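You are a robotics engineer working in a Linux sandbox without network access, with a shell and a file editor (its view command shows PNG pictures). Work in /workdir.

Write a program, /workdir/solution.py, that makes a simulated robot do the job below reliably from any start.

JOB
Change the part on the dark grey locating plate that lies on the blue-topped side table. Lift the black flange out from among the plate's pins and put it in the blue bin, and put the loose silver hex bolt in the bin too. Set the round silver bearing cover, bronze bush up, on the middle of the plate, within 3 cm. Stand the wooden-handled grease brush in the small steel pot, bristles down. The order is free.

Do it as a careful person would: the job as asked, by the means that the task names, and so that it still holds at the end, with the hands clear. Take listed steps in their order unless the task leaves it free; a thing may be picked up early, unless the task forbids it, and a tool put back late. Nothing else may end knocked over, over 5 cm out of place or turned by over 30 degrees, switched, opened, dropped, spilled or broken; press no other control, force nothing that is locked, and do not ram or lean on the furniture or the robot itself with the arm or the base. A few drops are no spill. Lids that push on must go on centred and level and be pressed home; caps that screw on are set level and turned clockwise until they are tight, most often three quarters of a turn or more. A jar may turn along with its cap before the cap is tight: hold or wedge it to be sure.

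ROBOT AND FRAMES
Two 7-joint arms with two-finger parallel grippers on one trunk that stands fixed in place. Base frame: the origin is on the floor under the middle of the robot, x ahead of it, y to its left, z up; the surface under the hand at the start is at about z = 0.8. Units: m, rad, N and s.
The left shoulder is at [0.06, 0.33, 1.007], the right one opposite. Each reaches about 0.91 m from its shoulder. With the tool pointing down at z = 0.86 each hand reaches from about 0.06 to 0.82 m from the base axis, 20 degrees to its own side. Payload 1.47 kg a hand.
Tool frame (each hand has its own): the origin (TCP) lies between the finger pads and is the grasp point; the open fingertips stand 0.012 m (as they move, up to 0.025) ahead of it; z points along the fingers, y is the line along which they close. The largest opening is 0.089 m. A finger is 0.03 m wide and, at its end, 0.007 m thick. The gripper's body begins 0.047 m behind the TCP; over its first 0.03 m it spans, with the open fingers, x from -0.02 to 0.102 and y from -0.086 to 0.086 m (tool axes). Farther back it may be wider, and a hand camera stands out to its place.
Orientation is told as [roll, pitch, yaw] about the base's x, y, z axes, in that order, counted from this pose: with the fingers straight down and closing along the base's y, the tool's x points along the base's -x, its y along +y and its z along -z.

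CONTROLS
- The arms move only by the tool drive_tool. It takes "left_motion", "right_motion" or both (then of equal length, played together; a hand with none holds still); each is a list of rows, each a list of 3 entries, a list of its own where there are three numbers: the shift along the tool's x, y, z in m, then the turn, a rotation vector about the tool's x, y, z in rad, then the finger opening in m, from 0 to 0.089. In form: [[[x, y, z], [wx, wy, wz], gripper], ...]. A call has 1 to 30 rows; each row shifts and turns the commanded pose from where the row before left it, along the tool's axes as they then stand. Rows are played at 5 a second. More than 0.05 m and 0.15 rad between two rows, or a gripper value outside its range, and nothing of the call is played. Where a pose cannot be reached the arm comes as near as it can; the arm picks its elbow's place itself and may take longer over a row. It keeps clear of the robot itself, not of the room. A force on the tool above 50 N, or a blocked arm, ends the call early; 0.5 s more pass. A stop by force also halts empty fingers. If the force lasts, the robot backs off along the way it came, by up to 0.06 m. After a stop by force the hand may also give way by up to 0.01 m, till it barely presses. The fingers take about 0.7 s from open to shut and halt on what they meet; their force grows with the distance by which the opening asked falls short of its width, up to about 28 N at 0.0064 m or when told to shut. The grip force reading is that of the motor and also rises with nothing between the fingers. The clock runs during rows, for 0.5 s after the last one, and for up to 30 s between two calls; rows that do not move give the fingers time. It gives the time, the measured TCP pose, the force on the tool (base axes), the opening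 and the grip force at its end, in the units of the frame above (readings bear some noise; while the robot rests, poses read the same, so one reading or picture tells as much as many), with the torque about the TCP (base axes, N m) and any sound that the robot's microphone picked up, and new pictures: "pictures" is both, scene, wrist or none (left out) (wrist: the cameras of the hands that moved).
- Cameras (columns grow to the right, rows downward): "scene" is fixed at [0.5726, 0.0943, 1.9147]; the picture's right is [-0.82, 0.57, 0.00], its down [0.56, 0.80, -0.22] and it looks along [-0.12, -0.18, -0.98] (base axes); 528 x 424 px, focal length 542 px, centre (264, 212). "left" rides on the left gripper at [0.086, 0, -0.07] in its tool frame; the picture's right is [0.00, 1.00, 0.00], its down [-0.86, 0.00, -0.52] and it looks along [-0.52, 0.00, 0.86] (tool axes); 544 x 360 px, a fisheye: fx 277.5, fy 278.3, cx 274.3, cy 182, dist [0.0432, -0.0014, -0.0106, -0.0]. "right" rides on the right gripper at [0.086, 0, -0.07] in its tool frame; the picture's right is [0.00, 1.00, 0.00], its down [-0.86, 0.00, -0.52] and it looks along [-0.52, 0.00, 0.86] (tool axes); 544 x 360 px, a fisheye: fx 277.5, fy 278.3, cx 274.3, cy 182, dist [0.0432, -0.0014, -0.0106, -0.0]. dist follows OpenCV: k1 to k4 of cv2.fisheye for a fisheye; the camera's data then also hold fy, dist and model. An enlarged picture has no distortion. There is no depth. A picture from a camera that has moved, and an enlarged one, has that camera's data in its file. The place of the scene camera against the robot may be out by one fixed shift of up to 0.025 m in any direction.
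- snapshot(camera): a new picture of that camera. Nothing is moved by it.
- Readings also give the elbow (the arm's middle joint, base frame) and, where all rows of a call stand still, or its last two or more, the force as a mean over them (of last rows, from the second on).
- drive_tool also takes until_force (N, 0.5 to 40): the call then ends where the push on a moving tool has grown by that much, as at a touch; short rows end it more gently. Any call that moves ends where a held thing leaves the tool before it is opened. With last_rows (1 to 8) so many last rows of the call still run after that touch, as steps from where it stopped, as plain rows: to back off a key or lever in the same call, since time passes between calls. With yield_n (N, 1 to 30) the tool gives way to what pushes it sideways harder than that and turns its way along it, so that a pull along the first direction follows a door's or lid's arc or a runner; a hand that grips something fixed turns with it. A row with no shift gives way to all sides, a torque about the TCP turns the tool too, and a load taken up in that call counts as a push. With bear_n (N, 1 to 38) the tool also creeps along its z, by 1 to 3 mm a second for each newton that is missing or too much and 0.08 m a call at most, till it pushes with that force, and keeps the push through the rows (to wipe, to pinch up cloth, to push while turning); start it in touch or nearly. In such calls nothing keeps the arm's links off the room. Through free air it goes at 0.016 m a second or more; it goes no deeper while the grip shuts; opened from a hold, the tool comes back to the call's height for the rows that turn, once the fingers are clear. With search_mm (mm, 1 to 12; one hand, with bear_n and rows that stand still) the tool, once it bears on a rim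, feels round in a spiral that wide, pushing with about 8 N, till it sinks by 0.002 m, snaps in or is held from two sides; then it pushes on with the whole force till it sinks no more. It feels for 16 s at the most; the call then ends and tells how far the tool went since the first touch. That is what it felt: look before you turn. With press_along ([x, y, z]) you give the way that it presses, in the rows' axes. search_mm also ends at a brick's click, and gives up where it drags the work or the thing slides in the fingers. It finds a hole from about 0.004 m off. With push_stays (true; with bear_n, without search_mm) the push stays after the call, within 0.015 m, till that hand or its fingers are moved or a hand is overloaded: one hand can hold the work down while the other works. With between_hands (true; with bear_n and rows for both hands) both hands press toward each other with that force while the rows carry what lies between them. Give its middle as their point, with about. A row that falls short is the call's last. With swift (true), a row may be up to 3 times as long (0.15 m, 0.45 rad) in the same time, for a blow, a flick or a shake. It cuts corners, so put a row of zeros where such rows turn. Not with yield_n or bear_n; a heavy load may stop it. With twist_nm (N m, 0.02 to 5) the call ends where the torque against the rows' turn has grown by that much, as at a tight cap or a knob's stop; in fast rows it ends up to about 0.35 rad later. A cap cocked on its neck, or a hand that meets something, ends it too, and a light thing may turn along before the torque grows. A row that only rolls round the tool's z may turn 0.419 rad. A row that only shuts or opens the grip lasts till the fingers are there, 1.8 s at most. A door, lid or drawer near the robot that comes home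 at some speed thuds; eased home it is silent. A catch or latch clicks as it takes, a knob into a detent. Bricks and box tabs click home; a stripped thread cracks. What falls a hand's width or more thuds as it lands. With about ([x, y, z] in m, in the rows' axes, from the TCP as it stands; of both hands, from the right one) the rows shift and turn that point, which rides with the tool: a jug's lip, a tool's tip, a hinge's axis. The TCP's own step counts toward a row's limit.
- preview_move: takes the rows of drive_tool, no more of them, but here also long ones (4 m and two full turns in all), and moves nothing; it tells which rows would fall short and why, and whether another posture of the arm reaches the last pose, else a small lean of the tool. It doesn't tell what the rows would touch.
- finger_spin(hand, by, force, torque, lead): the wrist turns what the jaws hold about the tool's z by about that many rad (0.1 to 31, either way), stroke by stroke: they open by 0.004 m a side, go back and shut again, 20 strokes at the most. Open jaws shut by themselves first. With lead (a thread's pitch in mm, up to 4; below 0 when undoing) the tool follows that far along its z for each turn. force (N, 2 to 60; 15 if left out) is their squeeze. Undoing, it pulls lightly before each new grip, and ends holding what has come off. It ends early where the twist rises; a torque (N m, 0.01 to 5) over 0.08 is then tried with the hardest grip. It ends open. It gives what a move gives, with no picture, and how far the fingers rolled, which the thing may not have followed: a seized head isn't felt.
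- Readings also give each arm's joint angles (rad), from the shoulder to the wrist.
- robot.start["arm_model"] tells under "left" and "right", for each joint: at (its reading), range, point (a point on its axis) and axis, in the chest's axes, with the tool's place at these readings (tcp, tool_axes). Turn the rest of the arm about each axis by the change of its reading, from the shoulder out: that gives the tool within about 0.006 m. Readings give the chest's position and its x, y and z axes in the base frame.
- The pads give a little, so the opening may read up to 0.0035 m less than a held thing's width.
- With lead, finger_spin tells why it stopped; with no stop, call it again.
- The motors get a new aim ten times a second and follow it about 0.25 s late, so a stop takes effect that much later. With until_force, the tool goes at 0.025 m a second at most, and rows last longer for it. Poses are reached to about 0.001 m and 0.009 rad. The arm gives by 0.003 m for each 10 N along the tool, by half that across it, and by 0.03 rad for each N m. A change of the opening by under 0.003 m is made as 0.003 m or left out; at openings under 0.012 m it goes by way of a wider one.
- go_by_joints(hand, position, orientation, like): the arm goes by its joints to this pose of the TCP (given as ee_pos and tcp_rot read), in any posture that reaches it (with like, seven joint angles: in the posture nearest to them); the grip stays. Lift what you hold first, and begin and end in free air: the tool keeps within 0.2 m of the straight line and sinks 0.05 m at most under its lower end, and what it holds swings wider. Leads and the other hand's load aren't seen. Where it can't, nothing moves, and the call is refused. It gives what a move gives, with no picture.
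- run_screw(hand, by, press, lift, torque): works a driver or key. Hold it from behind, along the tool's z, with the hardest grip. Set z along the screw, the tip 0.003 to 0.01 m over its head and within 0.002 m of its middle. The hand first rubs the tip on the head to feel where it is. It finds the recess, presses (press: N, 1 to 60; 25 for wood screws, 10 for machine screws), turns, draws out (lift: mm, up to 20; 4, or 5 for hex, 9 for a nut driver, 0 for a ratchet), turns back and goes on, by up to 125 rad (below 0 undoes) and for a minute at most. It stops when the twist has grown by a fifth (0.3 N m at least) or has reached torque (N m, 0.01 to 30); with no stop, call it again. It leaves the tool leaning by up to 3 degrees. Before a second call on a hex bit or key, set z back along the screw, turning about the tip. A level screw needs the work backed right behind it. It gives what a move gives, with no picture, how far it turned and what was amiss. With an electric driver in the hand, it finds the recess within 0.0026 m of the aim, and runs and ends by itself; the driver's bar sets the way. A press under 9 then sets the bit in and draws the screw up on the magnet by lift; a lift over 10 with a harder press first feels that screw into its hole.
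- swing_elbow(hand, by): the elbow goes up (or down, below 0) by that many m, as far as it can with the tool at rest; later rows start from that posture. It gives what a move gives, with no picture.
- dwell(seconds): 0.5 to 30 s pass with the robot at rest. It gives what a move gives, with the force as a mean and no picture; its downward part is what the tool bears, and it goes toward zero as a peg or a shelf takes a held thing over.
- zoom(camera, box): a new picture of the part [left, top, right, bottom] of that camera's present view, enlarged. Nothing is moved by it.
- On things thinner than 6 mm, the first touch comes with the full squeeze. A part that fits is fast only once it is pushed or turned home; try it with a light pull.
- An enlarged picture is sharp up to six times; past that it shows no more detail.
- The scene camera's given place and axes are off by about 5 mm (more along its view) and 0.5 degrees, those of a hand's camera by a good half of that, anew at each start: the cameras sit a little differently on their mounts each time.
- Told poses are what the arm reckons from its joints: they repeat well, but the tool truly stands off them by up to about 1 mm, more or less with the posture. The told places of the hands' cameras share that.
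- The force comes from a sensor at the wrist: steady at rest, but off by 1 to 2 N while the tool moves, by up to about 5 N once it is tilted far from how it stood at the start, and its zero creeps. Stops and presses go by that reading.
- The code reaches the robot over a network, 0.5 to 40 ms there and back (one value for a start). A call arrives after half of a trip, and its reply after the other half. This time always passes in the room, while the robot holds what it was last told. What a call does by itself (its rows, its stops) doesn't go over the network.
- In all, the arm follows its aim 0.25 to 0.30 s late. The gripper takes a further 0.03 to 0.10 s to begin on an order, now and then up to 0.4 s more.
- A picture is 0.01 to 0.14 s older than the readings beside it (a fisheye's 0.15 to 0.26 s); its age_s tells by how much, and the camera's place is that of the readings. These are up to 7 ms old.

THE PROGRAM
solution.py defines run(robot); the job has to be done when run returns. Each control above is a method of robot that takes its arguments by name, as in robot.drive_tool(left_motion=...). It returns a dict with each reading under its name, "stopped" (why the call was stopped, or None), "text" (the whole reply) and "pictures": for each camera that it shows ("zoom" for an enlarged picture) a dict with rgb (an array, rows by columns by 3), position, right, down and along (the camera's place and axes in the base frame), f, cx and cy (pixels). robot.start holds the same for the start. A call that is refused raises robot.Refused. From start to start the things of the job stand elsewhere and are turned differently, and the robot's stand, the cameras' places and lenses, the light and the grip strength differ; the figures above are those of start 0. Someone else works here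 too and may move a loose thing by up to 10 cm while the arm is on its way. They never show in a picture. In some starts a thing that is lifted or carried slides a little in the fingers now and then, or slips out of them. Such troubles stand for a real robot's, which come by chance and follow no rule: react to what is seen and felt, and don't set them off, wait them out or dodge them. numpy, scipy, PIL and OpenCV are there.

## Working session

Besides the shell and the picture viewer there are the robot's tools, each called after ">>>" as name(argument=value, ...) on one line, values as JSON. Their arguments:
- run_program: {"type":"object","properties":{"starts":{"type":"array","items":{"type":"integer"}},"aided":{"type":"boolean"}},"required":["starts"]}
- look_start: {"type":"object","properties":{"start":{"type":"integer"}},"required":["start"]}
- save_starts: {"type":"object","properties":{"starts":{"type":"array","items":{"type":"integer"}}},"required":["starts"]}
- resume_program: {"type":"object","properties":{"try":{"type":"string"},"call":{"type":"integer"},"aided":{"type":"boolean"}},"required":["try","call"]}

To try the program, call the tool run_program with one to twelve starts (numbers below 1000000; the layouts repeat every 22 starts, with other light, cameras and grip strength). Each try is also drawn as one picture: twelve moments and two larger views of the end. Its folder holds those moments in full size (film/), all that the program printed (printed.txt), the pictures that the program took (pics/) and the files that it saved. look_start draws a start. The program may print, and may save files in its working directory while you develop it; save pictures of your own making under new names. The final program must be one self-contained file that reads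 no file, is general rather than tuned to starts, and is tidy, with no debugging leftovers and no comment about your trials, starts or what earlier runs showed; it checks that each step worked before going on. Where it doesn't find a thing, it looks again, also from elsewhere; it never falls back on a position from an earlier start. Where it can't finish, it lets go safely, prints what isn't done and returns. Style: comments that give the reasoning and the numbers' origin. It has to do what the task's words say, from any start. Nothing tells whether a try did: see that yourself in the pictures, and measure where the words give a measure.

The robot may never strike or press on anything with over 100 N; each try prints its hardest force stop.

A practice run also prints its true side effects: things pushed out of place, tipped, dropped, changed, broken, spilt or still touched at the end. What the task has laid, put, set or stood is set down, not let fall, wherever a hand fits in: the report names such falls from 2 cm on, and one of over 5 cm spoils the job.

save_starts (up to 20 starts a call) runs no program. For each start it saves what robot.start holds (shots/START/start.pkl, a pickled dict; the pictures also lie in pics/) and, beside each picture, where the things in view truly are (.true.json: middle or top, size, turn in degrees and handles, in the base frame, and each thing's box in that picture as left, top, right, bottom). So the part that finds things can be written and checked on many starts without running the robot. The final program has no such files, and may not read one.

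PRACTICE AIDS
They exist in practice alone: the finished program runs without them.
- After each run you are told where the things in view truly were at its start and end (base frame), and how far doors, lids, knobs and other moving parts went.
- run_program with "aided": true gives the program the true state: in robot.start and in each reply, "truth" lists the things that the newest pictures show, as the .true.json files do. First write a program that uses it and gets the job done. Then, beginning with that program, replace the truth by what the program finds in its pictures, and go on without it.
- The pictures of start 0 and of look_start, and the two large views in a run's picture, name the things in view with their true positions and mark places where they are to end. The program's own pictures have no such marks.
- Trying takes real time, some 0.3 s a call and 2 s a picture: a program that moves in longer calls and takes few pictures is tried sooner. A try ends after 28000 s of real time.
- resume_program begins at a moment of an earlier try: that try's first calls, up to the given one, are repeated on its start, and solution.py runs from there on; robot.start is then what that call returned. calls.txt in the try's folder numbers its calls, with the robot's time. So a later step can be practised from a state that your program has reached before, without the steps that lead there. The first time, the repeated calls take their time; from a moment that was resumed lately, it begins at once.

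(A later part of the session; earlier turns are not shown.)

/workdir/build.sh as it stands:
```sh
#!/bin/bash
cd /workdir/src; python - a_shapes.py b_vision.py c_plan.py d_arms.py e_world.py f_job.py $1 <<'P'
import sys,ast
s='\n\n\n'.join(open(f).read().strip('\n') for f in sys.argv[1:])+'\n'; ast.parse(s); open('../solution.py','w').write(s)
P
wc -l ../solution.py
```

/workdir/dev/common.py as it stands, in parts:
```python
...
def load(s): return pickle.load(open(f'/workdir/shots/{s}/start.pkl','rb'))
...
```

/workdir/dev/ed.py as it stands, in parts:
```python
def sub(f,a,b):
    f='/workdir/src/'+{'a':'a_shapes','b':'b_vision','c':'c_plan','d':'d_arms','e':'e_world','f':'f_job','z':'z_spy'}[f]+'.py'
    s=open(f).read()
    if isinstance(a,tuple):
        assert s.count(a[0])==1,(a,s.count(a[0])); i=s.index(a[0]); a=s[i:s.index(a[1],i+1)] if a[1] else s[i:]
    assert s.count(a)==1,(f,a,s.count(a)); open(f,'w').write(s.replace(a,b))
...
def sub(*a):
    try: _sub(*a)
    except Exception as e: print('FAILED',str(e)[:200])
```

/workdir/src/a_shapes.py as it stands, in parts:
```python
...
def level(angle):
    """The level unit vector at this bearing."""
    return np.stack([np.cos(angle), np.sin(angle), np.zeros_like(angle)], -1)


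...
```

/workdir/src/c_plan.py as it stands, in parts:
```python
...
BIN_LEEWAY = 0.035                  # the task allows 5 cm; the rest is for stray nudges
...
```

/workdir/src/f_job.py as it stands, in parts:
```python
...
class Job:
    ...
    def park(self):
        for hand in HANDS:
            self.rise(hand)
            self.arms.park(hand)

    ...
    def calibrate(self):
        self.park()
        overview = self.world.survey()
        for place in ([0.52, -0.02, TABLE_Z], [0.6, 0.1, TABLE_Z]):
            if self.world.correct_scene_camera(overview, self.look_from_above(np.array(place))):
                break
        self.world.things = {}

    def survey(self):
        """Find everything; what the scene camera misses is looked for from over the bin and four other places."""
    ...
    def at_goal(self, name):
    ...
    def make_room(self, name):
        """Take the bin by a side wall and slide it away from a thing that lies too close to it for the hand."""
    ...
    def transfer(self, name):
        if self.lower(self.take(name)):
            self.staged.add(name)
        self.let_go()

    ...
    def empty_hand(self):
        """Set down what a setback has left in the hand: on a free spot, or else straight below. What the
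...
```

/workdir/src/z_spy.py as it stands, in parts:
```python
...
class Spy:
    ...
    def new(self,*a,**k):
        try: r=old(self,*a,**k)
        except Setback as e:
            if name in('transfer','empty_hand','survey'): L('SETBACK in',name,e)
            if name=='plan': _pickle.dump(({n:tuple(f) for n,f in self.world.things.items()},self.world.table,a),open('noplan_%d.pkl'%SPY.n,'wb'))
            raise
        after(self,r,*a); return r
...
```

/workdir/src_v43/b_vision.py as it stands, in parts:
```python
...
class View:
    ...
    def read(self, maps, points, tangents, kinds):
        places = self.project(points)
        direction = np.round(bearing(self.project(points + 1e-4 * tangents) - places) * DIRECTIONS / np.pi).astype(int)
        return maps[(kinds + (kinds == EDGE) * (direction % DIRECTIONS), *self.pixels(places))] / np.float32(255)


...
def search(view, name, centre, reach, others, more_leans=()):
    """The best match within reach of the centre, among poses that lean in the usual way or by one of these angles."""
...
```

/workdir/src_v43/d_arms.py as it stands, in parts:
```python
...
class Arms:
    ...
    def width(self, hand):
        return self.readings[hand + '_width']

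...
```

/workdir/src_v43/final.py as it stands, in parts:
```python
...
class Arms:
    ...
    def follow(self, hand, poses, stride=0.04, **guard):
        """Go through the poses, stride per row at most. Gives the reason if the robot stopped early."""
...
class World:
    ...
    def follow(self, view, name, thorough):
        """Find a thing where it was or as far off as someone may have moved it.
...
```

View /workdir/runs/044_start218/film.png

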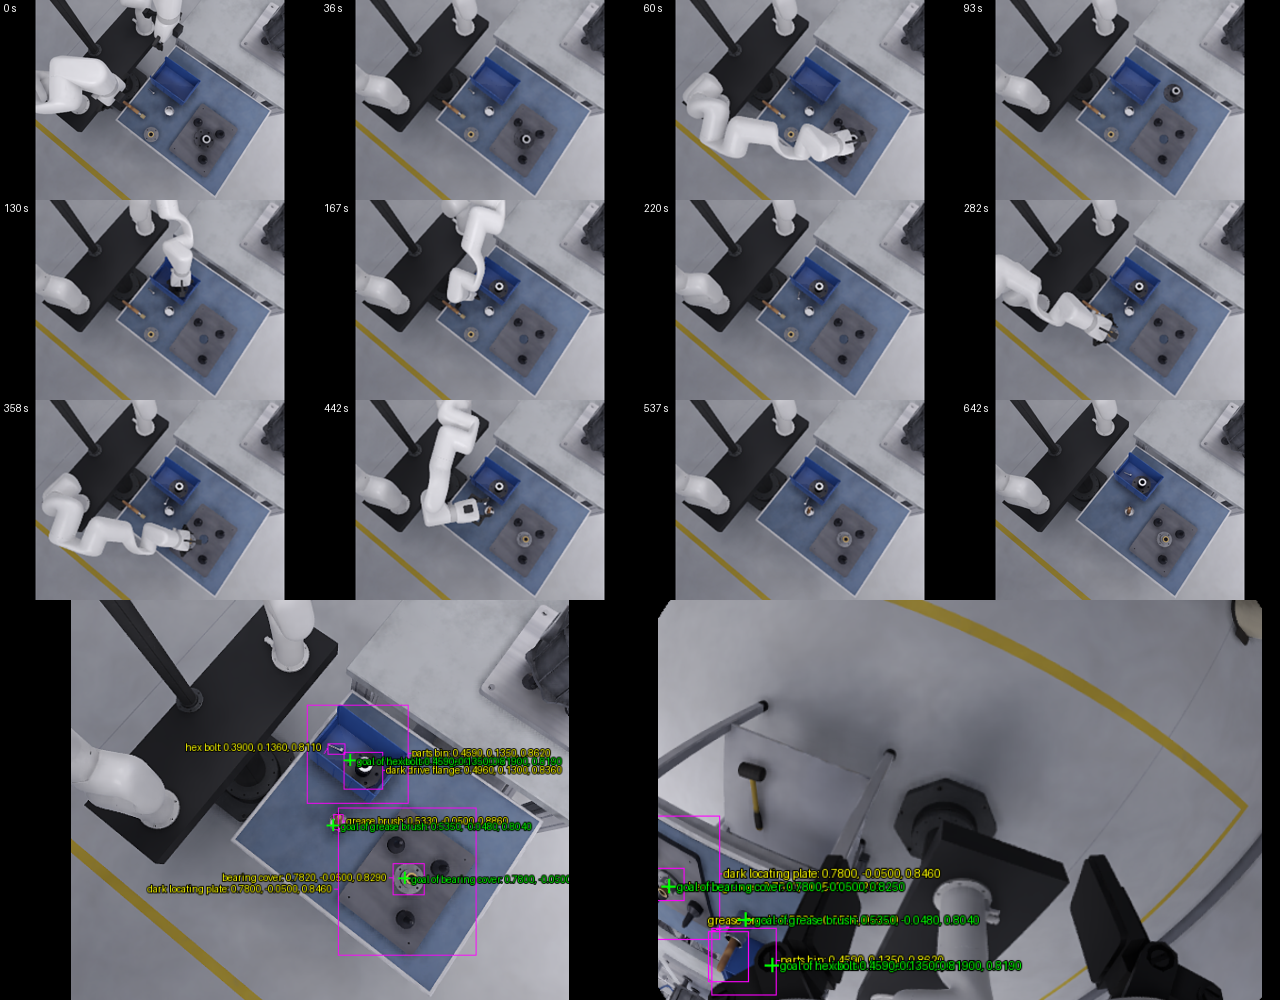

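```bash
cd /workdir && cat > src/z_bin.py <<'E'
def run(robot):
    global bin_shift, wall_grips
    job = Job(robot); job.calibrate()
    wg = wall_grips
    def truth():
        t=[t for t in robot.snapshot(camera='scene')['truth'] if t['name']=='parts bin']
        return t and (t[0]['centre'],t[0]['yaw'],t[0]['tilt'])
    sf = job.arms.set_fingers
    def spy(h,o):
        if o==0.03: print('   before opening',job.arms.readings['stopped'],job.arms.readings[h+'_force'],job.arms.readings[h+'_moment'],job.arms.width(h),truth())
        sf(h,o)
    job.arms.set_fingers=spy
    for loaded in (0,1):
        if loaded:
            while True:
                job.empty_hand(); job.survey()
                if job.at_goal('flange'): break
                with suppress(Setback): job.transfer('flange')
        for deg,wall in ((90,2),(-90,2),(180,0),(0,2),(135,0),(-45,0)):
            job.survey(); print(loaded,deg,wall,truth())
            bin_shift=lambda *a: BIN_LEEWAY*level(np.radians(deg))
            def one(box):
                g=wg(box); return g._replace(poses=g.poses._replace(p=g.poses.p[wall:wall+2],heading=g.poses.heading[wall:wall+2]))
            wall_grips=one
            job.make_room('bolt')
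    job.park(); print(truth())
E
./build.sh z_bin.py
```

```text
1850 ../solution.py
```

>>> run_program(starts=[20], aided=true)

```text
start 20: the program ran to its end; ended at 460 s after 250 calls; force stops 0; side effects: none; picture: runs/045_start20/film.png
truly, at the start (base frame, m): dark drive flange middle [0.78, -0.05, 0.846], turned -90.0 degrees; parts bin middle [0.459, 0.104, 0.862], turned -90.0 degrees; hex bolt middle [0.376, -0.007, 0.807], turned -90.0 degrees; bearing cover middle [0.53, -0.207, 0.815], turned -12.0 degrees; dark locating plate middle [0.78, -0.05, 0.846], turned -90.0 degrees; grease brush middle [0.36, -0.155, 0.811], turned -90.0 degrees; brush pot top [0.535, -0.048, 0.804], turned 85.0 degrees; bronze bush of cover one middle [0.53, -0.207, 0.834], slid to 0.0 (shut 0.0, open 0.014); brush pot middle [0.535, -0.048, 0.84], turned 85.0 degrees
truly, at the end (base frame, m): dark drive flange middle [0.526, 0.125, 0.836], turned 103.0 degrees; parts bin middle [0.495, 0.126, 0.862], turned -88.0 degrees; hex bolt middle [0.376, -0.007, 0.807], turned -90.0 degrees; bearing cover middle [0.53, -0.207, 0.815], turned -12.0 degrees; dark locating plate middle [0.78, -0.05, 0.846], turned -90.0 degrees; grease brush middle [0.36, -0.155, 0.811], turned -90.0 degrees; brush pot top [0.535, -0.048, 0.804], turned 85.0 degrees
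truly, parts that move: bronze bush of cover one slides from 0 (shut) to 14 (open) mm: 0 at the start, 0 to 0 on the way, 0 at the end
0 90 2 ([0.459, 0.104, 0.862], -90.0, 0)
   before opening None [-0.1, -0.5, 1.1] [0.39, 0.12, 0.05] 0.0032 ([0.458, 0.138, 0.863], -90.0, 0)
0 -90 2 ([0.458, 0.138, 0.862], -90.0, 0)
   before opening None [0.0, 0.6, 0.1] [0.19, -0.29, 0.01] 0.0032 ([0.458, 0.102, 0.863], -90.0, 0)
0 180 0 ([0.458, 0.102, 0.862], -90.0, 0)
0 0 2 ([0.458, 0.102, 0.862], -90.0, 0)
   before opening None [0.4, -0.2, -0.2] [0.2, -0.16, -0.02] 0.0032 ([0.493, 0.104, 0.863], -89.0, 0)
0 135 0 ([0.493, 0.104, 0.862], -89.0, 0)
0 -45 0 ([0.493, 0.104, 0.862], -89.0, 0)
   before opening None [-1.0, 1.6, 5.2] [-0.33, 0.44, -0.14] 0.0032 ([0.517, 0.079, 0.863], -89.0, 0)
1 90 2 ([0.518, 0.079, 0.862], -89.0, 0)
   before opening None [-0.2, -3.0, 0.1] [0.33, -0.28, -0.26] 0.0032 ([0.519, 0.111, 0.862], -89.0, 0)
1 -90 2 ([0.519, 0.111, 0.862], -89.0, 0)
1 180 0 ([0.519, 0.111, 0.862], -89.0, 0)
   before opening None [4.9, 0.5, 0.1] [-0.37, -0.1, 0.42] 0.0032 ([0.487, 0.108, 0.862], -89.0, 0)
1 0 2 ([0.487, 0.108, 0.862], -89.0, 0)
   before opening None [-4.2, 0.1, 0.1] [0.3, -0.02, 0.36] 0.0032 ([0.519, 0.106, 0.862], -88.0, 0)
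1 135 0 ([0.519, 0.106, 0.862], -88.0, 0)
   before opening None [3.5, -2.6, 0.1] [-0.31, -0.25, 0.25] 0.0032 ([0.495, 0.126, 0.862], -88.0, 0)
1 -45 0 ([0.495, 0.126, 0.862], -88.0, 0)
([0.495, 0.126, 0.862], -88.0, 0)
```

```bash
cd /workdir/dev && cat > /tmp/e2.py <<'E'
import sys; sys.path.insert(0,'/workdir/dev')
from ed import sub
sub('f',"""        # Even with the flange in it the bin weighs under 20 N; a harder push means that it has met something.
        self.arms.follow(hand, [end], stride=0.004, until_force=20)
""","""        # With the flange in it the bin slides under a push of 5 N; over twice that, it has met something.
        self.arms.follow(hand, [end], stride=0.004, until_force=12)
""")
sub('f',"""        # Only if that has not helped is the bin moved.
""","""        # Only if that has not helped is the bin moved, and only once, so that it stays within its leeway.
""")
E
python /tmp/e2.py; cd .. && ./build.sh && python dev/lint.py; mkdir -p src_v46 && cp src/*.py src_v46/ && cp solution.py src_v46/final.py; diff src_v43/final.py solution.py
```

```text
1822 ../solution.py
long []
blank runs [] trailing 0
9c9
< from collections import namedtuple
---
> from collections import Counter, namedtuple
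758a759
> BIN_LEEWAY = 0.035                  # the task allows 5 cm; the rest is for stray nudges
1011a1013,1032
> def bin_shift(name, things, table):
>     """The shift of the bin that most widens its gap to a thing close by, while it stays
>     clear of the rest and overhangs the table by 3 cm at most. None if no shift helps."""
>     around = {other: thing for other, thing in things.items() if not over_bin(things, middle(other, thing))}
>     outline, shifts = things['bin'].apply(rectangle(BIN_HALF, 0, 0)[0]), BIN_LEEWAY * level(HEADINGS)
>     moved = outline + shifts[:, None]
>     free = (gap_to(around, moved) > 0.01) & (ground_at(around, moved) == TABLE_Z) & (depth_within(table, moved) > -0.03)
>     gap, gaps = [gap_to({name: things[name]}, places).min(-1) for places in (outline, moved)]
>     gains = (gaps - gap) * free.all(1)
>     # No part of the hand stands out by much more than 0.1, so a wider gap is not what hinders it.
>     return shifts[np.argmax(gains)] if name in around and gap < 0.1 and gains.max() > BIN_LEEWAY / 2 else None
> 
> 
> def wall_grips(box):
>     """Grips on the middle of the bin's side walls, which are nearest to its weight, with the camera either way."""
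>     sides, turns = np.array(list(product((1, -1), (0, np.pi)))).T
>     places = box.apply(np.outer(sides, [0, BIN_HALF[1] - BIN_WALL / 2, 0]) + BIN_TOP * UP)
>     return Grip(Pose(places, yaw_of('bin', box) + turns, 0.2), 0.0, BIN_WALL, 0.03, 0.03)
> 
> 
1407c1428
<         self.staged, self.pot_home = set(), None
---
>         self.staged, self.hemmed_in, self.pot_home, self.bin_moved = set(), Counter(), None, False
1553a1575
>         # Only if that has not helped is the bin moved, and only once, so that it stays within its leeway.
1555a1578,1580
>         self.hemmed_in[name] += 1
>         if self.hemmed_in[name] > 1 and not self.bin_moved:
>             self.make_room(name)
1556a1582,1607
> 
>     def make_room(self, name):
>         """Take the bin by a side wall and slide it away from a thing that lies too close to it for the hand."""
>         box, shift = self.world.things['bin'], bin_shift(name, self.world.others(None), self.world.table)
>         if shift is None:
>             return
>         grip, heights = wall_grips(box), HeightMap(self.world.others('bin'))
>         self.park()
>         for _, _, hand, start in rank(self.arms.shoulders, heights, coming_in(grip), grip.poses, grip.liking):
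>             end = start._replace(p=start.p + shift)
>             way = [*self.route(hand, self.arms.pose(hand), start), start, end]
>             if heights.room_at(coming_in(grip), end) >= ROOMY and self.arms.can_follow(hand, way):
>                 break
>         else:
>             return
>         self.arms.opening[hand] = grip.enter
>         self.travel(hand, start)
>         self.world.look(hand, 'bin')
>         if shifted_by('bin', box, self.world.things['bin']) > ROOMY:
>             return
>         self.arms.go(hand, [start], until_force=NUDGE)
>         self.arms.set_fingers(hand, 0.0)
>         self.bin_moved = True
>         # With the flange in it the bin slides under a push of 5 N; over twice that, it has met something.
>         self.arms.follow(hand, [end], stride=0.004, until_force=12)
>         self.arms.set_fingers(hand, grip.leave)
```

>>> run_program(starts=[229,230,231,232,233,234,235,236,237,238,239,240])

```text
start 229: the program ran to its end; ended at 338 s after 176 calls; force stops 0; side effects: none; picture: runs/046_start229/film.png
truly, at the start (base frame, m): dark drive flange middle [0.83, -0.1, 0.846], turned -90.0 degrees; parts bin middle [0.49, 0.154, 0.862], turned -25.0 degrees; hex bolt middle [0.426, -0.057, 0.807], turned -90.0 degrees; bearing cover middle [0.613, -0.26, 0.815], turned 12.0 degrees; dark locating plate middle [0.83, -0.1, 0.846], turned -90.0 degrees; grease brush middle [0.41, -0.205, 0.811], turned -90.0 degrees; brush pot top [0.53, -0.042, 0.804], turned 139.0 degrees; brush pot middle [0.53, -0.042, 0.84], turned 139.0 degrees
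truly, at the end (base frame, m): dark drive flange middle [0.5, 0.174, 0.836], turned 4.0 degrees; parts bin middle [0.49, 0.154, 0.862], turned -25.0 degrees; hex bolt middle [0.459, 0.087, 0.811], turned 148.0 degrees; bearing cover middle [0.832, -0.098, 0.829], turned 52.0 degrees; dark locating plate middle [0.83, -0.1, 0.846], turned -90.0 degrees; grease brush middle [0.528, -0.042, 0.886], turned 129.0 degrees; brush pot top [0.53, -0.042, 0.804], turned 139.0 degrees
truly, parts that move: bronze bush of cover one slides from 0 (shut) to 14 (open) mm: 0 at the start, 0 to 0 on the way, 0 at the end

start 230: the program ran to its end; ended at 363 s after 193 calls; force stops 0; side effects: none; picture: runs/046_start230/film.png
truly, at the start (base frame, m): dark drive flange middle [0.78, -0.05, 0.846], turned -90.0 degrees; parts bin middle [0.504, 0.163, 0.862], turned 160.0 degrees; hex bolt middle [0.376, -0.007, 0.807], turned -90.0 degrees; bearing cover middle [0.589, -0.158, 0.815], turned 110.0 degrees; dark locating plate middle [0.78, -0.05, 0.846], turned -90.0 degrees; grease brush middle [0.36, -0.155, 0.811], turned -90.0 degrees; brush pot top [0.665, 0.155, 0.804], turned -89.0 degrees; bronze bush of cover one middle [0.589, -0.158, 0.834], slid to 0.0 (shut 0.0, open 0.014); brush pot middle [0.665, 0.155, 0.84], turned -89.0 degrees
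truly, at the end (base frame, m): dark drive flange middle [0.498, 0.14, 0.836], turned -70.0 degrees; parts bin middle [0.504, 0.163, 0.862], turned 160.0 degrees; hex bolt middle [0.528, 0.228, 0.811], turned 178.0 degrees; bearing cover middle [0.78, -0.051, 0.829], turned 145.0 degrees; dark locating plate middle [0.78, -0.05, 0.846], turned -90.0 degrees; grease brush middle [0.664, 0.155, 0.886], turned 151.0 degrees; brush pot top [0.665, 0.155, 0.804], turned -89.0 degrees
truly, parts that move: bronze bush of cover one slides from 0 (shut) to 14 (open) mm: 0 at the start, 0 to 0 on the way, 0 at the end
Setback: stopped in row 9 (right hand): the held thing left the tool

start 231: the program ran to its end; ended at 340 s after 186 calls; force stops 0; side effects: none; picture: runs/046_start231/film.png
truly, at the start (base frame, m): dark drive flange middle [0.78, -0.05, 0.846], turned -90.0 degrees; parts bin middle [0.5, 0.167, 0.862], turned -138.0 degrees; hex bolt middle [0.376, -0.007, 0.807], turned -90.0 degrees; bearing cover middle [0.403, -0.234, 0.815], turned 103.0 degrees; dark locating plate middle [0.78, -0.05, 0.846], turned -90.0 degrees; grease brush middle [0.36, -0.155, 0.811], turned -90.0 degrees; brush pot top [0.606, -0.195, 0.804], turned 30.0 degrees; bronze bush of cover one middle [0.403, -0.234, 0.834], slid to 0.0 (shut 0.0, open 0.014)
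truly, at the end (base frame, m): dark drive flange middle [0.526, 0.141, 0.836], turned -165.0 degrees; parts bin middle [0.5, 0.167, 0.862], turned -138.0 degrees; hex bolt middle [0.459, 0.212, 0.811], turned -112.0 degrees; bearing cover middle [0.78, -0.05, 0.829], turned 54.0 degrees; dark locating plate middle [0.78, -0.05, 0.846], turned -90.0 degrees; grease brush middle [0.607, -0.193, 0.886], turned -15.0 degrees; brush pot top [0.606, -0.195, 0.804], turned 30.0 degrees
truly, parts that move: bronze bush of cover one slides from 0 (shut) to 14 (open) mm: 0 at the start, 0 to 0 on the way, 0 at the end

start 232: the program ran to its end; ended at 369 s after 188 calls; force stops 0; side effects: flange was dropped, not set down; dark drive flange was let fall 11 cm into its place; picture: runs/046_start232/film.png
truly, at the start (base frame, m): dark drive flange middle [0.73, -0.05, 0.846], turned -90.0 degrees; parts bin middle [0.465, 0.218, 0.862], turned -18.0 degrees; hex bolt middle [0.326, -0.007, 0.807], turned -90.0 degrees; bearing cover middle [0.465, -0.194, 0.815], turned -43.0 degrees; dark locating plate middle [0.73, -0.05, 0.846], turned -90.0 degrees; grease brush middle [0.31, -0.155, 0.811], turned -90.0 degrees; brush pot top [0.535, 0.019, 0.804], turned -33.0 degrees; bronze bush of cover one middle [0.465, -0.194, 0.834], slid to 0.0 (shut 0.0, open 0.014); brush pot middle [0.535, 0.019, 0.84], turned -33.0 degrees
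truly, at the end (base frame, m): dark drive flange middle [0.463, 0.194, 0.836], turned -78.0 degrees; parts bin middle [0.465, 0.218, 0.862], turned -18.0 degrees; hex bolt middle [0.487, 0.286, 0.811], turned -12.0 degrees; bearing cover middle [0.731, -0.047, 0.829], turned -80.0 degrees; dark locating plate middle [0.73, -0.05, 0.846], turned -90.0 degrees; grease brush middle [0.532, 0.016, 0.886], turned -6.0 degrees; brush pot top [0.535, 0.019, 0.804], turned -33.0 degrees
truly, parts that move: bronze bush of cover one slides from 0 (shut) to 14 (open) mm: 0 at the start, 0 to 0 on the way, 0 at the end
Setback: stopped in row 16 (right hand): the held thing left the tool
Setback: stopped in row 5 (right hand): the held thing left the tool
Setback: stopped in row 6 (right hand): the held thing left the tool
Setback: stopped in row 6 (left hand): the held thing left the tool

start 233: the program ran to its end; ended at 336 s after 175 calls; force stops 0; side effects: none; picture: runs/046_start233/film.png
truly, at the start (base frame, m): dark drive flange middle [0.78, -0.05, 0.846], turned -90.0 degrees; parts bin middle [0.471, 0.169, 0.862], turned 86.0 degrees; hex bolt middle [0.376, -0.007, 0.807], turned -90.0 degrees; bearing cover middle [0.544, -0.22, 0.815], turned 124.0 degrees; dark locating plate middle [0.78, -0.05, 0.846], turned -90.0 degrees; grease brush middle [0.36, -0.155, 0.811], turned -90.0 degrees; brush pot top [0.483, -0.02, 0.804], turned -19.0 degrees; brush pot middle [0.483, -0.02, 0.84], turned -19.0 degrees; bronze bush of cover one middle [0.544, -0.22, 0.834], slid to 0.0 (shut 0.0, open 0.014)
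truly, at the end (base frame, m): dark drive flange middle [0.439, 0.174, 0.836], turned -5.0 degrees; parts bin middle [0.471, 0.169, 0.862], turned 86.0 degrees; hex bolt middle [0.542, 0.162, 0.811], turned 88.0 degrees; bearing cover middle [0.78, -0.05, 0.829], turned 163.0 degrees; dark locating plate middle [0.78, -0.05, 0.846], turned -90.0 degrees; grease brush middle [0.483, -0.022, 0.886], turned 142.0 degrees; brush pot top [0.483, -0.02, 0.804], turned -19.0 degrees
truly, parts that move: bronze bush of cover one slides from 0 (shut) to 14 (open) mm: 0 at the start, 0 to 0 on the way, 0 at the end

start 234: the program ran to its end; ended at 534 s after 282 calls; force stops 0; side effects: none; picture: runs/046_start234/film.png
truly, at the start (base frame, m): dark drive flange middle [0.73, -0.1, 0.846], turned -90.0 degrees; parts bin middle [0.425, 0.148, 0.862], turned 60.0 degrees; hex bolt middle [0.326, -0.057, 0.807], turned -90.0 degrees; bearing cover middle [0.431, -0.104, 0.815], turned -14.0 degrees; dark locating plate middle [0.73, -0.1, 0.846], turned -90.0 degrees; grease brush middle [0.31, -0.205, 0.811], turned -90.0 degrees; brush pot top [0.552, -0.126, 0.804], turned 97.0 degrees; bronze bush of cover one middle [0.431, -0.104, 0.834], slid to 0.0 (shut 0.0, open 0.014); brush pot middle [0.552, -0.126, 0.84], turned 97.0 degrees
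truly, at the end (base frame, m): dark drive flange middle [0.405, 0.159, 0.836], turned -15.0 degrees; parts bin middle [0.425, 0.148, 0.862], turned 60.0 degrees; hex bolt middle [0.491, 0.109, 0.811], turned 68.0 degrees; bearing cover middle [0.731, -0.098, 0.829], turned -29.0 degrees; dark locating plate middle [0.73, -0.1, 0.846], turned -90.0 degrees; grease brush middle [0.552, -0.126, 0.886], turned 114.0 degrees; brush pot top [0.552, -0.126, 0.804], turned 97.0 degrees
truly, parts that move: bronze bush of cover one slides from 0 (shut) to 14 (open) mm: 0 at the start, 0 to 0 on the way, 0 at the end
Setback: stopped in row 7 (right hand): the held thing left the tool
Setback: stopped in row 6 (left hand): the held thing left the tool
Setback: stopped in row 5 (left hand): the held thing left the tool
Setback: stopped in row 13 (left hand): the held thing left the tool
Setback: stopped in row 5 (right hand): the held thing left the tool
Setback: stopped in row 7 (right hand): the held thing left the tool

start 235: the program ran to its end; ended at 358 s after 194 calls; force stops 0; side effects: none; picture: runs/046_start235/film.png
truly, at the start (base frame, m): dark drive flange middle [0.73, -0.05, 0.846], turned -90.0 degrees; parts bin middle [0.461, 0.179, 0.862], turned 160.0 degrees; hex bolt middle [0.326, -0.007, 0.807], turned -90.0 degrees; bearing cover middle [0.49, -0.213, 0.815], turned -11.0 degrees; dark locating plate middle [0.73, -0.05, 0.846], turned -90.0 degrees; grease brush middle [0.31, -0.155, 0.811], turned -90.0 degrees; brush pot top [0.47, -0.038, 0.804], turned -156.0 degrees; brush pot middle [0.47, -0.038, 0.84], turned -156.0 degrees; bronze bush of cover one middle [0.49, -0.213, 0.834], slid to 0.0 (shut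 0.0, open 0.014)
truly, at the end (base frame, m): dark drive flange middle [0.453, 0.149, 0.836], turned -127.0 degrees; parts bin middle [0.461, 0.179, 0.862], turned 160.0 degrees; hex bolt middle [0.486, 0.244, 0.811], turned -32.0 degrees; bearing cover middle [0.731, -0.052, 0.829], turned -21.0 degrees; dark locating plate middle [0.73, -0.05, 0.846], turned -90.0 degrees; grease brush middle [0.471, -0.039, 0.886], turned 140.0 degrees; brush pot top [0.47, -0.038, 0.804], turned -156.0 degrees
truly, parts that move: bronze bush of cover one slides from 0 (shut) to 14 (open) mm: 0 at the start, 0 to 0 on the way, 0 at the end
Setback: the flange could not be set down

start 236: the program ran to its end; ended at 289 s after 153 calls; force stops 0; side effects: none; picture: runs/046_start236/film.png
truly, at the start (base frame, m): dark drive flange middle [0.78, -0.05, 0.846], turned -90.0 degrees; parts bin middle [0.401, 0.172, 0.862], turned 164.0 degrees; hex bolt middle [0.376, -0.007, 0.807], turned -90.0 degrees; bearing cover middle [0.573, -0.102, 0.815], turned 31.0 degrees; dark locating plate middle [0.78, -0.05, 0.846], turned -90.0 degrees; grease brush middle [0.36, -0.155, 0.811], turned -90.0 degrees; brush pot top [0.453, -0.081, 0.804], turned -82.0 degrees; brush pot middle [0.453, -0.081, 0.84], turned -82.0 degrees; bronze bush of cover one middle [0.573, -0.102, 0.834], slid to 0.0 (shut 0.0, open 0.014)
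truly, at the end (base frame, m): dark drive flange middle [0.399, 0.148, 0.836], turned -78.0 degrees; parts bin middle [0.401, 0.172, 0.862], turned 164.0 degrees; hex bolt middle [0.423, 0.249, 0.811], turned -12.0 degrees; bearing cover middle [0.78, -0.05, 0.829], turned -8.0 degrees; dark locating plate middle [0.78, -0.05, 0.846], turned -90.0 degrees; grease brush middle [0.453, -0.082, 0.886], turned -50.0 degrees; brush pot top [0.453, -0.081, 0.804], turned -82.0 degrees
truly, parts that move: bronze bush of cover one slides from 0 (shut) to 14 (open) mm: 0 at the start, 0 to 0 on the way, 0 at the end

start 237: the program ran to its end; ended at 339 s after 183 calls; force stops 0; side effects: none; picture: runs/046_start237/film.png
truly, at the start (base frame, m): dark drive flange middle [0.78, -0.1, 0.846], turned -90.0 degrees; parts bin middle [0.558, 0.205, 0.862], turned 101.0 degrees; hex bolt middle [0.376, -0.057, 0.807], turned -90.0 degrees; bearing cover middle [0.503, -0.201, 0.815], turned 89.0 degrees; dark locating plate middle [0.78, -0.1, 0.846], turned -90.0 degrees; grease brush middle [0.36, -0.205, 0.811], turned -90.0 degrees; brush pot top [0.466, -0.004, 0.804], turned 41.0 degrees; bronze bush of cover one middle [0.503, -0.201, 0.834], slid to 0.0 (shut 0.0, open 0.014); brush pot middle [0.466, -0.004, 0.84], turned 41.0 degrees
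truly, at the end (base frame, m): dark drive flange middle [0.536, 0.198, 0.836], turned -85.0 degrees; parts bin middle [0.558, 0.205, 0.862], turned 101.0 degrees; hex bolt middle [0.629, 0.216, 0.811], turned -72.0 degrees; bearing cover middle [0.78, -0.1, 0.829], turned 90.0 degrees; dark locating plate middle [0.78, -0.1, 0.846], turned -90.0 degrees; grease brush middle [0.465, -0.006, 0.886], turned 128.0 degrees; brush pot top [0.466, -0.004, 0.804], turned 41.0 degrees
truly, parts that move: bronze bush of cover one slides from 0 (shut) to 14 (open) mm: 0 at the start, 0 to 0 on the way, 0 at the end

start 238: the program ran to its end; ended at 326 s after 178 calls; force stops 0; side effects: none; picture: runs/046_start238/film.png
truly, at the start (base frame, m): dark drive flange middle [0.78, 0.0, 0.846], turned -90.0 degrees; parts bin middle [0.424, 0.247, 0.862], turned -96.0 degrees; hex bolt middle [0.376, 0.043, 0.807], turned -90.0 degrees; bearing cover middle [0.544, -0.153, 0.815], turned 47.0 degrees; dark locating plate middle [0.78, 0.0, 0.846], turned -90.0 degrees; grease brush middle [0.36, -0.105, 0.811], turned -90.0 degrees; brush pot top [0.565, -0.022, 0.804], turned 120.0 degrees; bronze bush of cover one middle [0.544, -0.153, 0.834], slid to 0.0 (shut 0.0, open 0.014); brush pot middle [0.565, -0.022, 0.84], turned 120.0 degrees
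truly, at the end (base frame, m): dark drive flange middle [0.459, 0.241, 0.836], turned -105.0 degrees; parts bin middle [0.424, 0.247, 0.862], turned -96.0 degrees; hex bolt middle [0.37, 0.253, 0.811], turned -92.0 degrees; bearing cover middle [0.781, 0.003, 0.829], turned 83.0 degrees; dark locating plate middle [0.78, 0.0, 0.846], turned -90.0 degrees; grease brush middle [0.565, -0.024, 0.886], turned -18.0 degrees; brush pot top [0.565, -0.022, 0.804], turned 120.0 degrees
truly, parts that move: bronze bush of cover one slides from 0 (shut) to 14 (open) mm: 0 at the start, 0 to 0 on the way, 0 at the end

start 239: the program ran to its end; ended at 404 s after 209 calls; force stops 0; side effects: none; picture: runs/046_start239/film.png
truly, at the start (base frame, m): dark drive flange middle [0.78, -0.05, 0.846], turned -90.0 degrees; parts bin middle [0.43, 0.239, 0.862], turned -86.0 degrees; hex bolt middle [0.376, -0.007, 0.807], turned -90.0 degrees; bearing cover middle [0.538, -0.202, 0.815], turned 128.0 degrees; dark locating plate middle [0.78, -0.05, 0.846], turned -90.0 degrees; grease brush middle [0.36, -0.155, 0.811], turned -90.0 degrees; brush pot top [0.46, 0.004, 0.804], turned 78.0 degrees; brush pot middle [0.46, 0.004, 0.84], turned 78.0 degrees; bronze bush of cover one middle [0.538, -0.202, 0.834], slid to 0.0 (shut 0.0, open 0.014)
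truly, at the end (base frame, m): dark drive flange middle [0.468, 0.242, 0.836], turned -42.0 degrees; parts bin middle [0.43, 0.239, 0.862], turned -86.0 degrees; hex bolt middle [0.361, 0.234, 0.811], turned 88.0 degrees; bearing cover middle [0.782, -0.049, 0.829], turned 125.0 degrees; dark locating plate middle [0.78, -0.05, 0.846], turned -90.0 degrees; grease brush middle [0.462, 0.004, 0.886], turned 63.0 degrees; brush pot top [0.46, 0.004, 0.804], turned 78.0 degrees
truly, parts that move: bronze bush of cover one slides from 0 (shut) to 14 (open) mm: 0 at the start, 0 to 0 on the way, 0 at the end
Setback: stopped in row 9 (left hand): the held thing left the tool
Setback: stopped in row 5 (left hand): the held thing left the tool

start 240: the program ran to its end; ended at 387 s after 211 calls; force stops 0; side effects: none; picture: runs/046_start240/film.png
truly, at the start (base frame, m): dark drive flange middle [0.78, -0.05, 0.846], turned -90.0 degrees; parts bin middle [0.459, 0.104, 0.862], turned -90.0 degrees; hex bolt middle [0.376, -0.007, 0.807], turned -90.0 degrees; bearing cover middle [0.53, -0.207, 0.815], turned -12.0 degrees; dark locating plate middle [0.78, -0.05, 0.846], turned -90.0 degrees; grease brush middle [0.36, -0.155, 0.811], turned -90.0 degrees; brush pot top [0.535, -0.048, 0.804], turned 85.0 degrees; bronze bush of cover one middle [0.53, -0.207, 0.834], slid to 0.0 (shut 0.0, open 0.014); brush pot middle [0.535, -0.048, 0.84], turned 85.0 degrees
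truly, at the end (base frame, m): dark drive flange middle [0.489, 0.103, 0.836], turned -55.0 degrees; parts bin middle [0.459, 0.104, 0.862], turned -90.0 degrees; hex bolt middle [0.39, 0.104, 0.811], turned 108.0 degrees; bearing cover middle [0.781, -0.049, 0.829], turned 29.0 degrees; dark locating plate middle [0.78, -0.05, 0.846], turned -90.0 degrees; grease brush middle [0.534, -0.048, 0.886], turned 119.0 degrees; brush pot top [0.535, -0.048, 0.804], turned 85.0 degrees
truly, parts that move: bronze bush of cover one slides from 0 (shut) to 14 (open) mm: 0 at the start, 0 to 0 on the way, 0 at the end
```

```bash
cd /workdir && head -70 runs/046_start232/calls.txt | tr '\n' ';'; echo; ls runs/046_start232/pics | grep png | head -60 | tr '\n' ' '; ls runs/046_start232/film
```

```text
1 7.4 s drive_tool;2 8.7 s drive_tool;3 10.7 s go_by_joints;4 17.2 s drive_tool;5 18.6 s drive_tool;6 20.4 s go_by_joints;7 20.5 s zoom;8 20.5 s zoom;9 20.5 s zoom;10 20.6 s zoom;11 34.4 s drive_tool;12 34.4 s snapshot;13 42.6 s drive_tool;14 43.3 s go_by_joints;15 43.4 s zoom;16 43.4 s zoom;17 43.4 s zoom;18 43.5 s zoom;19 53.2 s preview_move;20 59.2 s drive_tool;21 59.2 s snapshot;22 62.9 s drive_tool;23 63.0 s snapshot;24 67.1 s drive_tool;25 67.2 s snapshot;26 69.2 s drive_tool;27 72.5 s drive_tool;28 72.5 s snapshot;29 72.9 s preview_move;30 73.0 s preview_move;31 73.0 s preview_move;32 73.0 s preview_move;33 77.2 s drive_tool;34 79.1 s drive_tool;35 85.6 s drive_tool;36 86.6 s drive_tool;37 87.6 s go_by_joints;38 87.6 s zoom;39 87.6 s zoom;40 87.6 s zoom;41 87.7 s zoom;42 99.7 s preview_move;43 105.4 s drive_tool;44 105.5 s snapshot;45 110.4 s drive_tool;46 110.4 s snapshot;47 114.3 s drive_tool;48 114.3 s snapshot;49 116.6 s drive_tool;50 119.8 s drive_tool;51 119.8 s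 snapshot;52 120.3 s preview_move;53 120.3 s preview_move;54 124.9 s drive_tool;55 124.9 s snapshot;56 131.6 s drive_tool;57 131.7 s snapshot;58 131.8 s zoom;59 131.8 s zoom;60 131.8 s zoom;61 131.8 s zoom;62 135.5 s drive_tool;63 135.5 s snapshot;64 135.6 s zoom;65 135.7 s zoom;66 135.7 s zoom;67 135.7 s zoom;68 138.1 s drive_tool;69 140.5 s drive_tool;70 142.0 s drive_tool;
000_left.png 000_right.png 000_scene.png 009_zoom.png 010_zoom.png 011_zoom.png 012_zoom.png 015_right.png 019_zoom.png 020_zoom.png 021_zoom.png 022_zoom.png 027_right.png 029_right.png 032_right.png 036_right.png 048_zoom.png 049_zoom.png 050_zoom.png 051_zoom.png 056_left.png 058_left.png 061_left.png 064_left.png 069_left.png 072_left.png 073_zoom.png 074_zoom.png 075_zoom.png 076_zoom.png 078_left.png 079_zoom.png 080_zoom.png 081_zoom.png 082_zoom.png 089_zoom.png 090_zoom.png 091_zoom.png 092_zoom.png 096_right.png 099_right.png 101_right.png 113_zoom.png 114_zoom.png 115_zoom.png 116_zoom.png 120_right.png 122_right.png 124_right.png 132_zoom.png 133_zoom.png 134_zoom.png 135_zoom.png 139_right.png 141_right.png 144_right.png 147_right.png 151_right.png 154_right.png 156_right.png 00_0s.png
01_34s.png
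02_59s.png
03_79s.png
04_105s.png
05_132s.png
06_155s.png
07_184s.png
08_226s.png
09_269s.png
10_319s.png
11_369s.png
```

View /workdir/runs/046_start232/film.png

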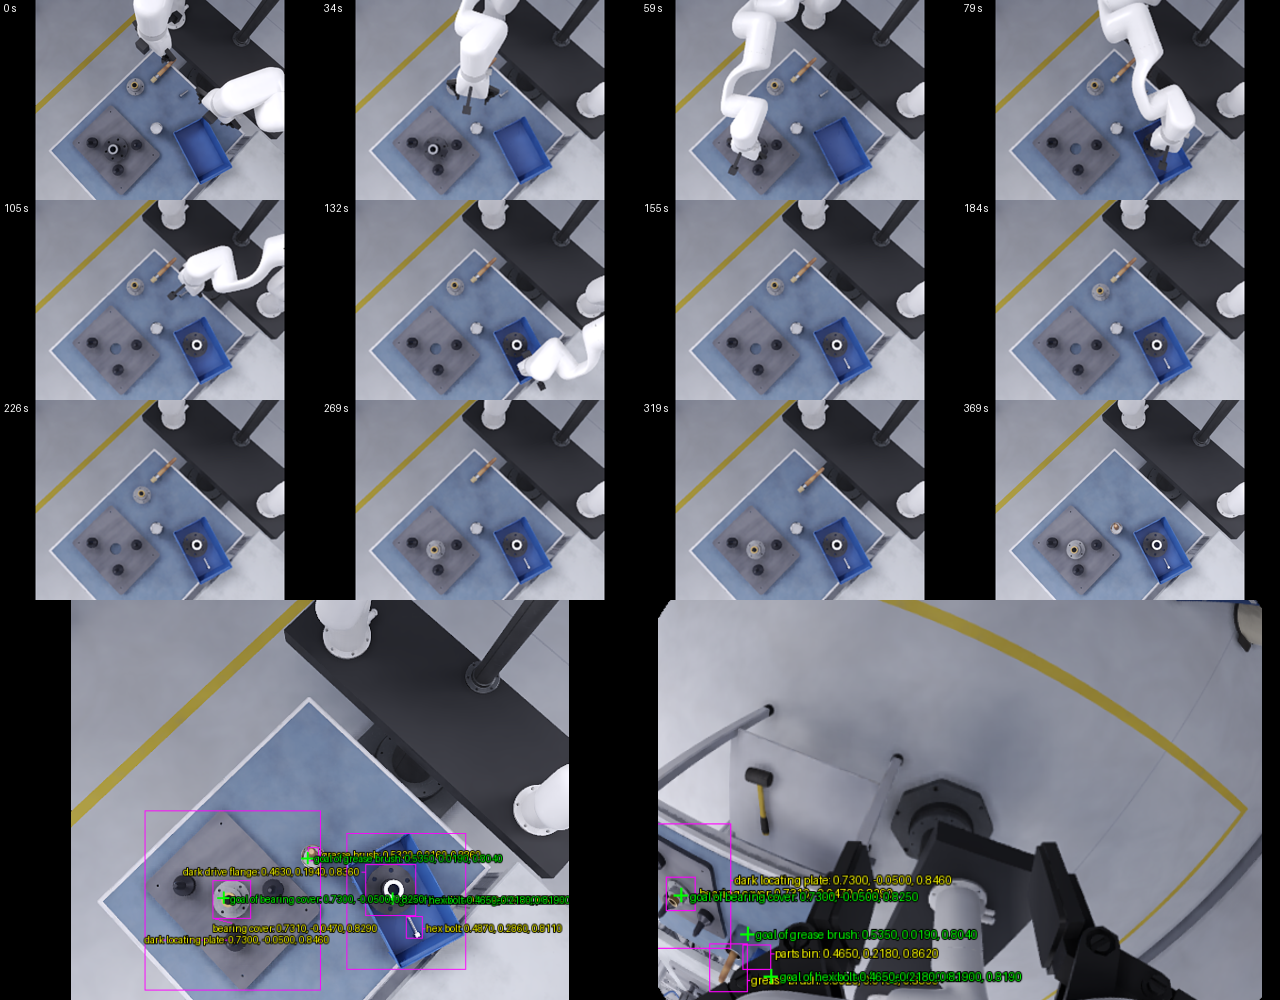

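```bash
cd /workdir && python -c "
from PIL import Image
ims=[Image.open('runs/046_start232/pics/%s.png'%n) for n in ('032_right','036_right')]
o=Image.new('RGB',(1088,360))
for i,m in enumerate(ims): o.paste(m,(544*i,0))
o.save('view/a.png')"; head -90 runs/046_start235/calls.txt | tr '\n' ';'; echo; ls runs/046_start235/pics | grep png | grep -v zoom | head -30 | tr '\n' ' '; cat dev/t_mc8.py
```

```text
1 7.3 s drive_tool;2 8.7 s drive_tool;3 10.6 s go_by_joints;4 17.1 s drive_tool;5 18.4 s drive_tool;6 20.5 s go_by_joints;7 20.5 s zoom;8 20.5 s zoom;9 20.5 s zoom;10 20.5 s zoom;11 34.5 s drive_tool;12 34.6 s snapshot;13 43.0 s drive_tool;14 43.7 s go_by_joints;15 43.7 s zoom;16 43.7 s zoom;17 43.8 s zoom;18 43.8 s zoom;19 53.7 s preview_move;20 60.2 s drive_tool;21 60.2 s snapshot;22 64.4 s drive_tool;23 64.4 s snapshot;24 67.0 s drive_tool;25 67.5 s preview_move;26 69.5 s drive_tool;27 69.5 s snapshot;28 73.4 s drive_tool;29 73.4 s snapshot;30 77.5 s drive_tool;31 77.5 s snapshot;32 79.8 s drive_tool;33 83.1 s drive_tool;34 83.1 s snapshot;35 83.6 s preview_move;36 83.6 s preview_move;37 87.6 s drive_tool;38 87.6 s snapshot;39 88.1 s preview_move;40 89.7 s drive_tool;41 89.7 s preview_move;42 93.4 s drive_tool;43 93.4 s snapshot;44 98.7 s drive_tool;45 98.7 s snapshot;46 103.5 s drive_tool;47 104.7 s drive_tool;48 104.7 s snapshot;49 105.1 s preview_move;50 108.2 s drive_tool;51 108.2 s preview_move;52 109.8 s drive_tool;53 109.8 s snapshot;54 115.2 s drive_tool;55 115.2 s snapshot;56 120.1 s drive_tool;57 121.8 s drive_tool;58 123.2 s drive_tool;59 125.3 s drive_tool;60 127.4 s drive_tool;61 132.7 s drive_tool;62 133.7 s go_by_joints;63 133.7 s zoom;64 133.7 s zoom;65 133.7 s zoom;66 133.7 s zoom;67 140.0 s preview_move;68 145.1 s drive_tool;69 145.1 s snapshot;70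 149.2 s drive_tool;71 149.2 s snapshot;72 153.4 s drive_tool;73 153.4 s snapshot;74 156.2 s drive_tool;75 159.6 s drive_tool;76 159.6 s snapshot;77 160.2 s preview_move;78 160.2 s preview_move;79 163.9 s drive_tool;80 163.9 s snapshot;81 170.8 s drive_tool;82 170.8 s snapshot;83 171.2 s zoom;84 171.2 s zoom;85 171.2 s zoom;86 171.2 s zoom;87 175.1 s drive_tool;88 175.2 s snapshot;89 175.5 s zoom;90 175.5 s zoom;
000_left.png 000_right.png 000_scene.png 015_right.png 027_left.png 029_left.png 034_left.png 037_left.png 039_left.png 043_left.png 048_left.png 054_left.png 057_left.png 061_left.png 066_left.png 069_left.png 086_left.png 089_left.png 091_left.png 095_left.png 099_left.png 102_left.png 108_left.png 126_left.png 129_left.png 131_left.png 134_left.png 139_left.png 141_left.png 147_left.png # bolt bounces from its start (stopping at what it meets): share with no pick, and what would help
from t_plan2 import *
g=G; j=fakejob(); t0=time.time()
def picks(f,T,H):
    for gr in g['grips']('bolt',f,T):
        o=g['rank'](j.arms.shoulders,H,g['coming_in'](gr),gr.poses,0.)
        if o: return '%s w%.0f e%.0f'%(opt(o[0]),gr.width*1000,gr.enter*1000)
def scene(s):
    T=setup(j,s)
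    if len(T)<7: T=setup(j,s+22)
    if len(T)<7: return None,None,None
    T['flange']=g['resting']('flange',T['bin'].apply([.035,0,0]),0,T,0); T['cover']=g['resting']('cover',T['plate'].p,0,T,0)
    T.pop('brush'); b0=T.pop('bolt'); return T,g['HeightMap'](T),b0
if sys.argv[1]=='c':
    C=[(20,.484,0,np.radians(-72)),(20,.484,0,np.radians(108))]+pickle.load(open('/tmp/c0.pkl','rb'))+pickle.load(open('/tmp/c1.pkl','rb')); k=int(sys.argv[2]); last=None
    for s,x,y,a in C[k::2]:
        if s!=last: T,H,b0=scene(s); last=s; T2={n:t for n,t in T.items() if n!='pot'}; H2=g['HeightMap'](T2)
        f=g['resting']('bolt',(x,y),a,T,np.pi/2); rel=T['bin'].inverse()@f; r=picks(f,T,H)
        sh=g['bin_shift']('bolt',dict(T,bolt=f),j.world.table)
        if not r and sh is not None:
            T3=dict(T,**{n:g['Frame'](T[n].p+sh,T[n].R) for n in('bin','flange')}); r=picks(f,T3,g['HeightMap'](T3))
        print(sh is not None and sh[:2].round(3),s,'%.3f %.3f'%(x,y),'rel',g['middle']('bolt',rel)[:2].round(3),'%.0f'%np.degrees(g['bearing'](rel.axis)),'pot %.3f'%apart((x,y),T['pot'].p),r or ('POT' if picks(f,T2,H2) else 'NONE'),flush=True)
    sys.exit()
bad=[];n=0
for s in range(int(sys.argv[1]),22,2):
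    T,H,b0=scene(s); rng=np.random.default_rng(s)
    if not T: continue
    sol=[t.apply(p*([.97,.955,1] if n_=='bin' else 1)) for n_,t in T.items() for p in solid_parts(n_,.003)]
    tree=g['cKDTree'](np.unique(np.vstack(sol)[:,:2].round(3),axis=0))
    def free(p,a):
        P=g['resting']('bolt',p,a,{},np.pi/2).apply(np.vstack(solid_parts('bolt',.004)))
        return tree.query(P[:,:2])[0].min()>.0015 and (g['ground_at']({'plate':T['plate']},P)==.8).all() and g['depth_within'](j.world.table,p)>0.0
    for _ in range(50):
        p=g['middle']('bolt',b0); a=g['yaw_of']('bolt',b0); d=np.r_[rng.normal(0,.07,2),0]; da=rng.uniform(-np.pi,np.pi); N=60
        for k in range(N):
            if not free(p+d/N,a+da/N):
                d=-d*rng.uniform(0,.5); da=-da*rng.uniform(0,1); continue
            p=p+d/N; a+=da/N
        n+=1
        if not picks(g['resting']('bolt',p,a,T,np.pi/2),T,H): bad.append((s,p[0],p[1],a))
pickle.dump(bad,open('/tmp/c%s.pkl'%sys.argv[1],'wb')); print(len(bad),'of',n)
```

View /workdir/view/a.png

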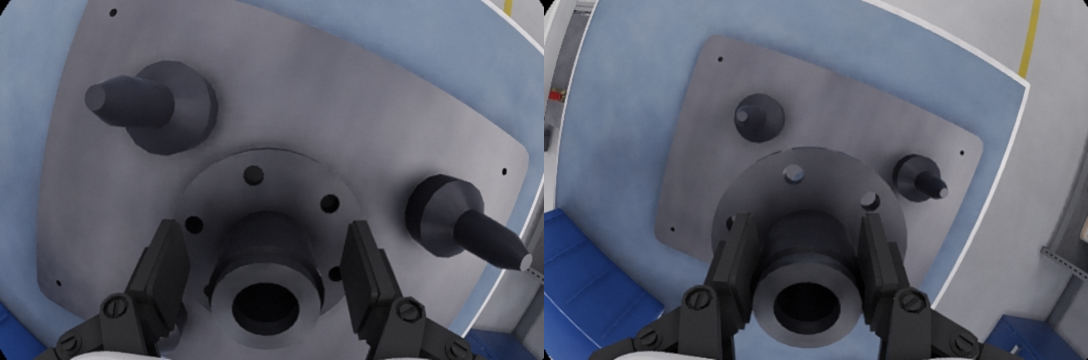

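```bash
cd /workdir && python -c "
from PIL import Image
import json
N=('043_left','048_left','054_left','057_left','061_left','066_left')
ims=[Image.open('runs/046_start235/pics/%s.png'%n) for n in N]
o=Image.new('RGB',(1088,1080))
for i,m in enumerate(ims): o.paste(m,(544*(i%2),360*(i//2)))
o.save('view/a.png')
for n in N+('069_left',): print(n,json.load(open('runs/046_start235/pics/%s.json'%n))['position'])"
python - <<'E'
import glob,re
# phases at which things left the hand, in runs with a log
for f in sorted(glob.glob('/workdir/runs/0[2-4]*/log.txt')):
    L=open(f).read().splitlines(); looks=0; name=None; out=[]
    for l in L:
        if 'PLAN' in l: name=l.split()[3]; looks=0
        if re.search(r'look \w+ \w+ .*\] [0-9.]+$',l): looks+=1
        if ' stop ' in l and 'left the tool' in l: out.append('%s:%d/%s'%(name,looks,re.search(r'row (\d+)',l).group(1)))
    if out: print(f.split('/')[-2],*out)
E
```

```text
043_left [0.7843, -0.0569, 1.0982]
048_left [0.6738, 0.2073, 1.0937]
054_left [0.7302, 0.2009, 1.1055]
057_left [0.7342, 0.2008, 1.0039]
061_left [0.7326, 0.2006, 0.9678]
066_left [0.7309, 0.2039, 1.1127]
069_left [0.7337, 0.2053, 1.0074]
021_start144 flange:0/6
021_start151 flange:0/6 brush:0/7
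021_start154 cover:0/6 cover:0/6
021_start159 brush:0/6 brush:0/9
022_start121 brush:0/7 brush:0/5
024_start157 flange:1/7 flange:1/1 flange:0/1 flange:0/9 flange:0/1 flange:1/10 bolt:0/8
025_start157 pot:1/5
029_start110 bolt:1/10
029_start121 flange:1/11 flange:1/3
029_start129 flange:0/7 bolt:0/13 cover:0/5
029_start131 flange:0/7 bolt:1/8 cover:0/10 brush:1/9
029_start151 brush:0/6 brush:0/5
029_start157 flange:1/6 flange:3/3
029_start176 bolt:0/6 bolt:0/6
029_start42 bolt:1/29 bolt:0/8
029_start70 bolt:0/7
031_start1 bolt:2/4 bolt:0/8
032_start3 bolt:0/10 bolt:0/6
032_start6 bolt:2/3
033_start6 flange:0/9 cover:0/7
034_start6 cover:0/7 cover:0/7
037_start14 bolt:2/8 bolt:2/7
```

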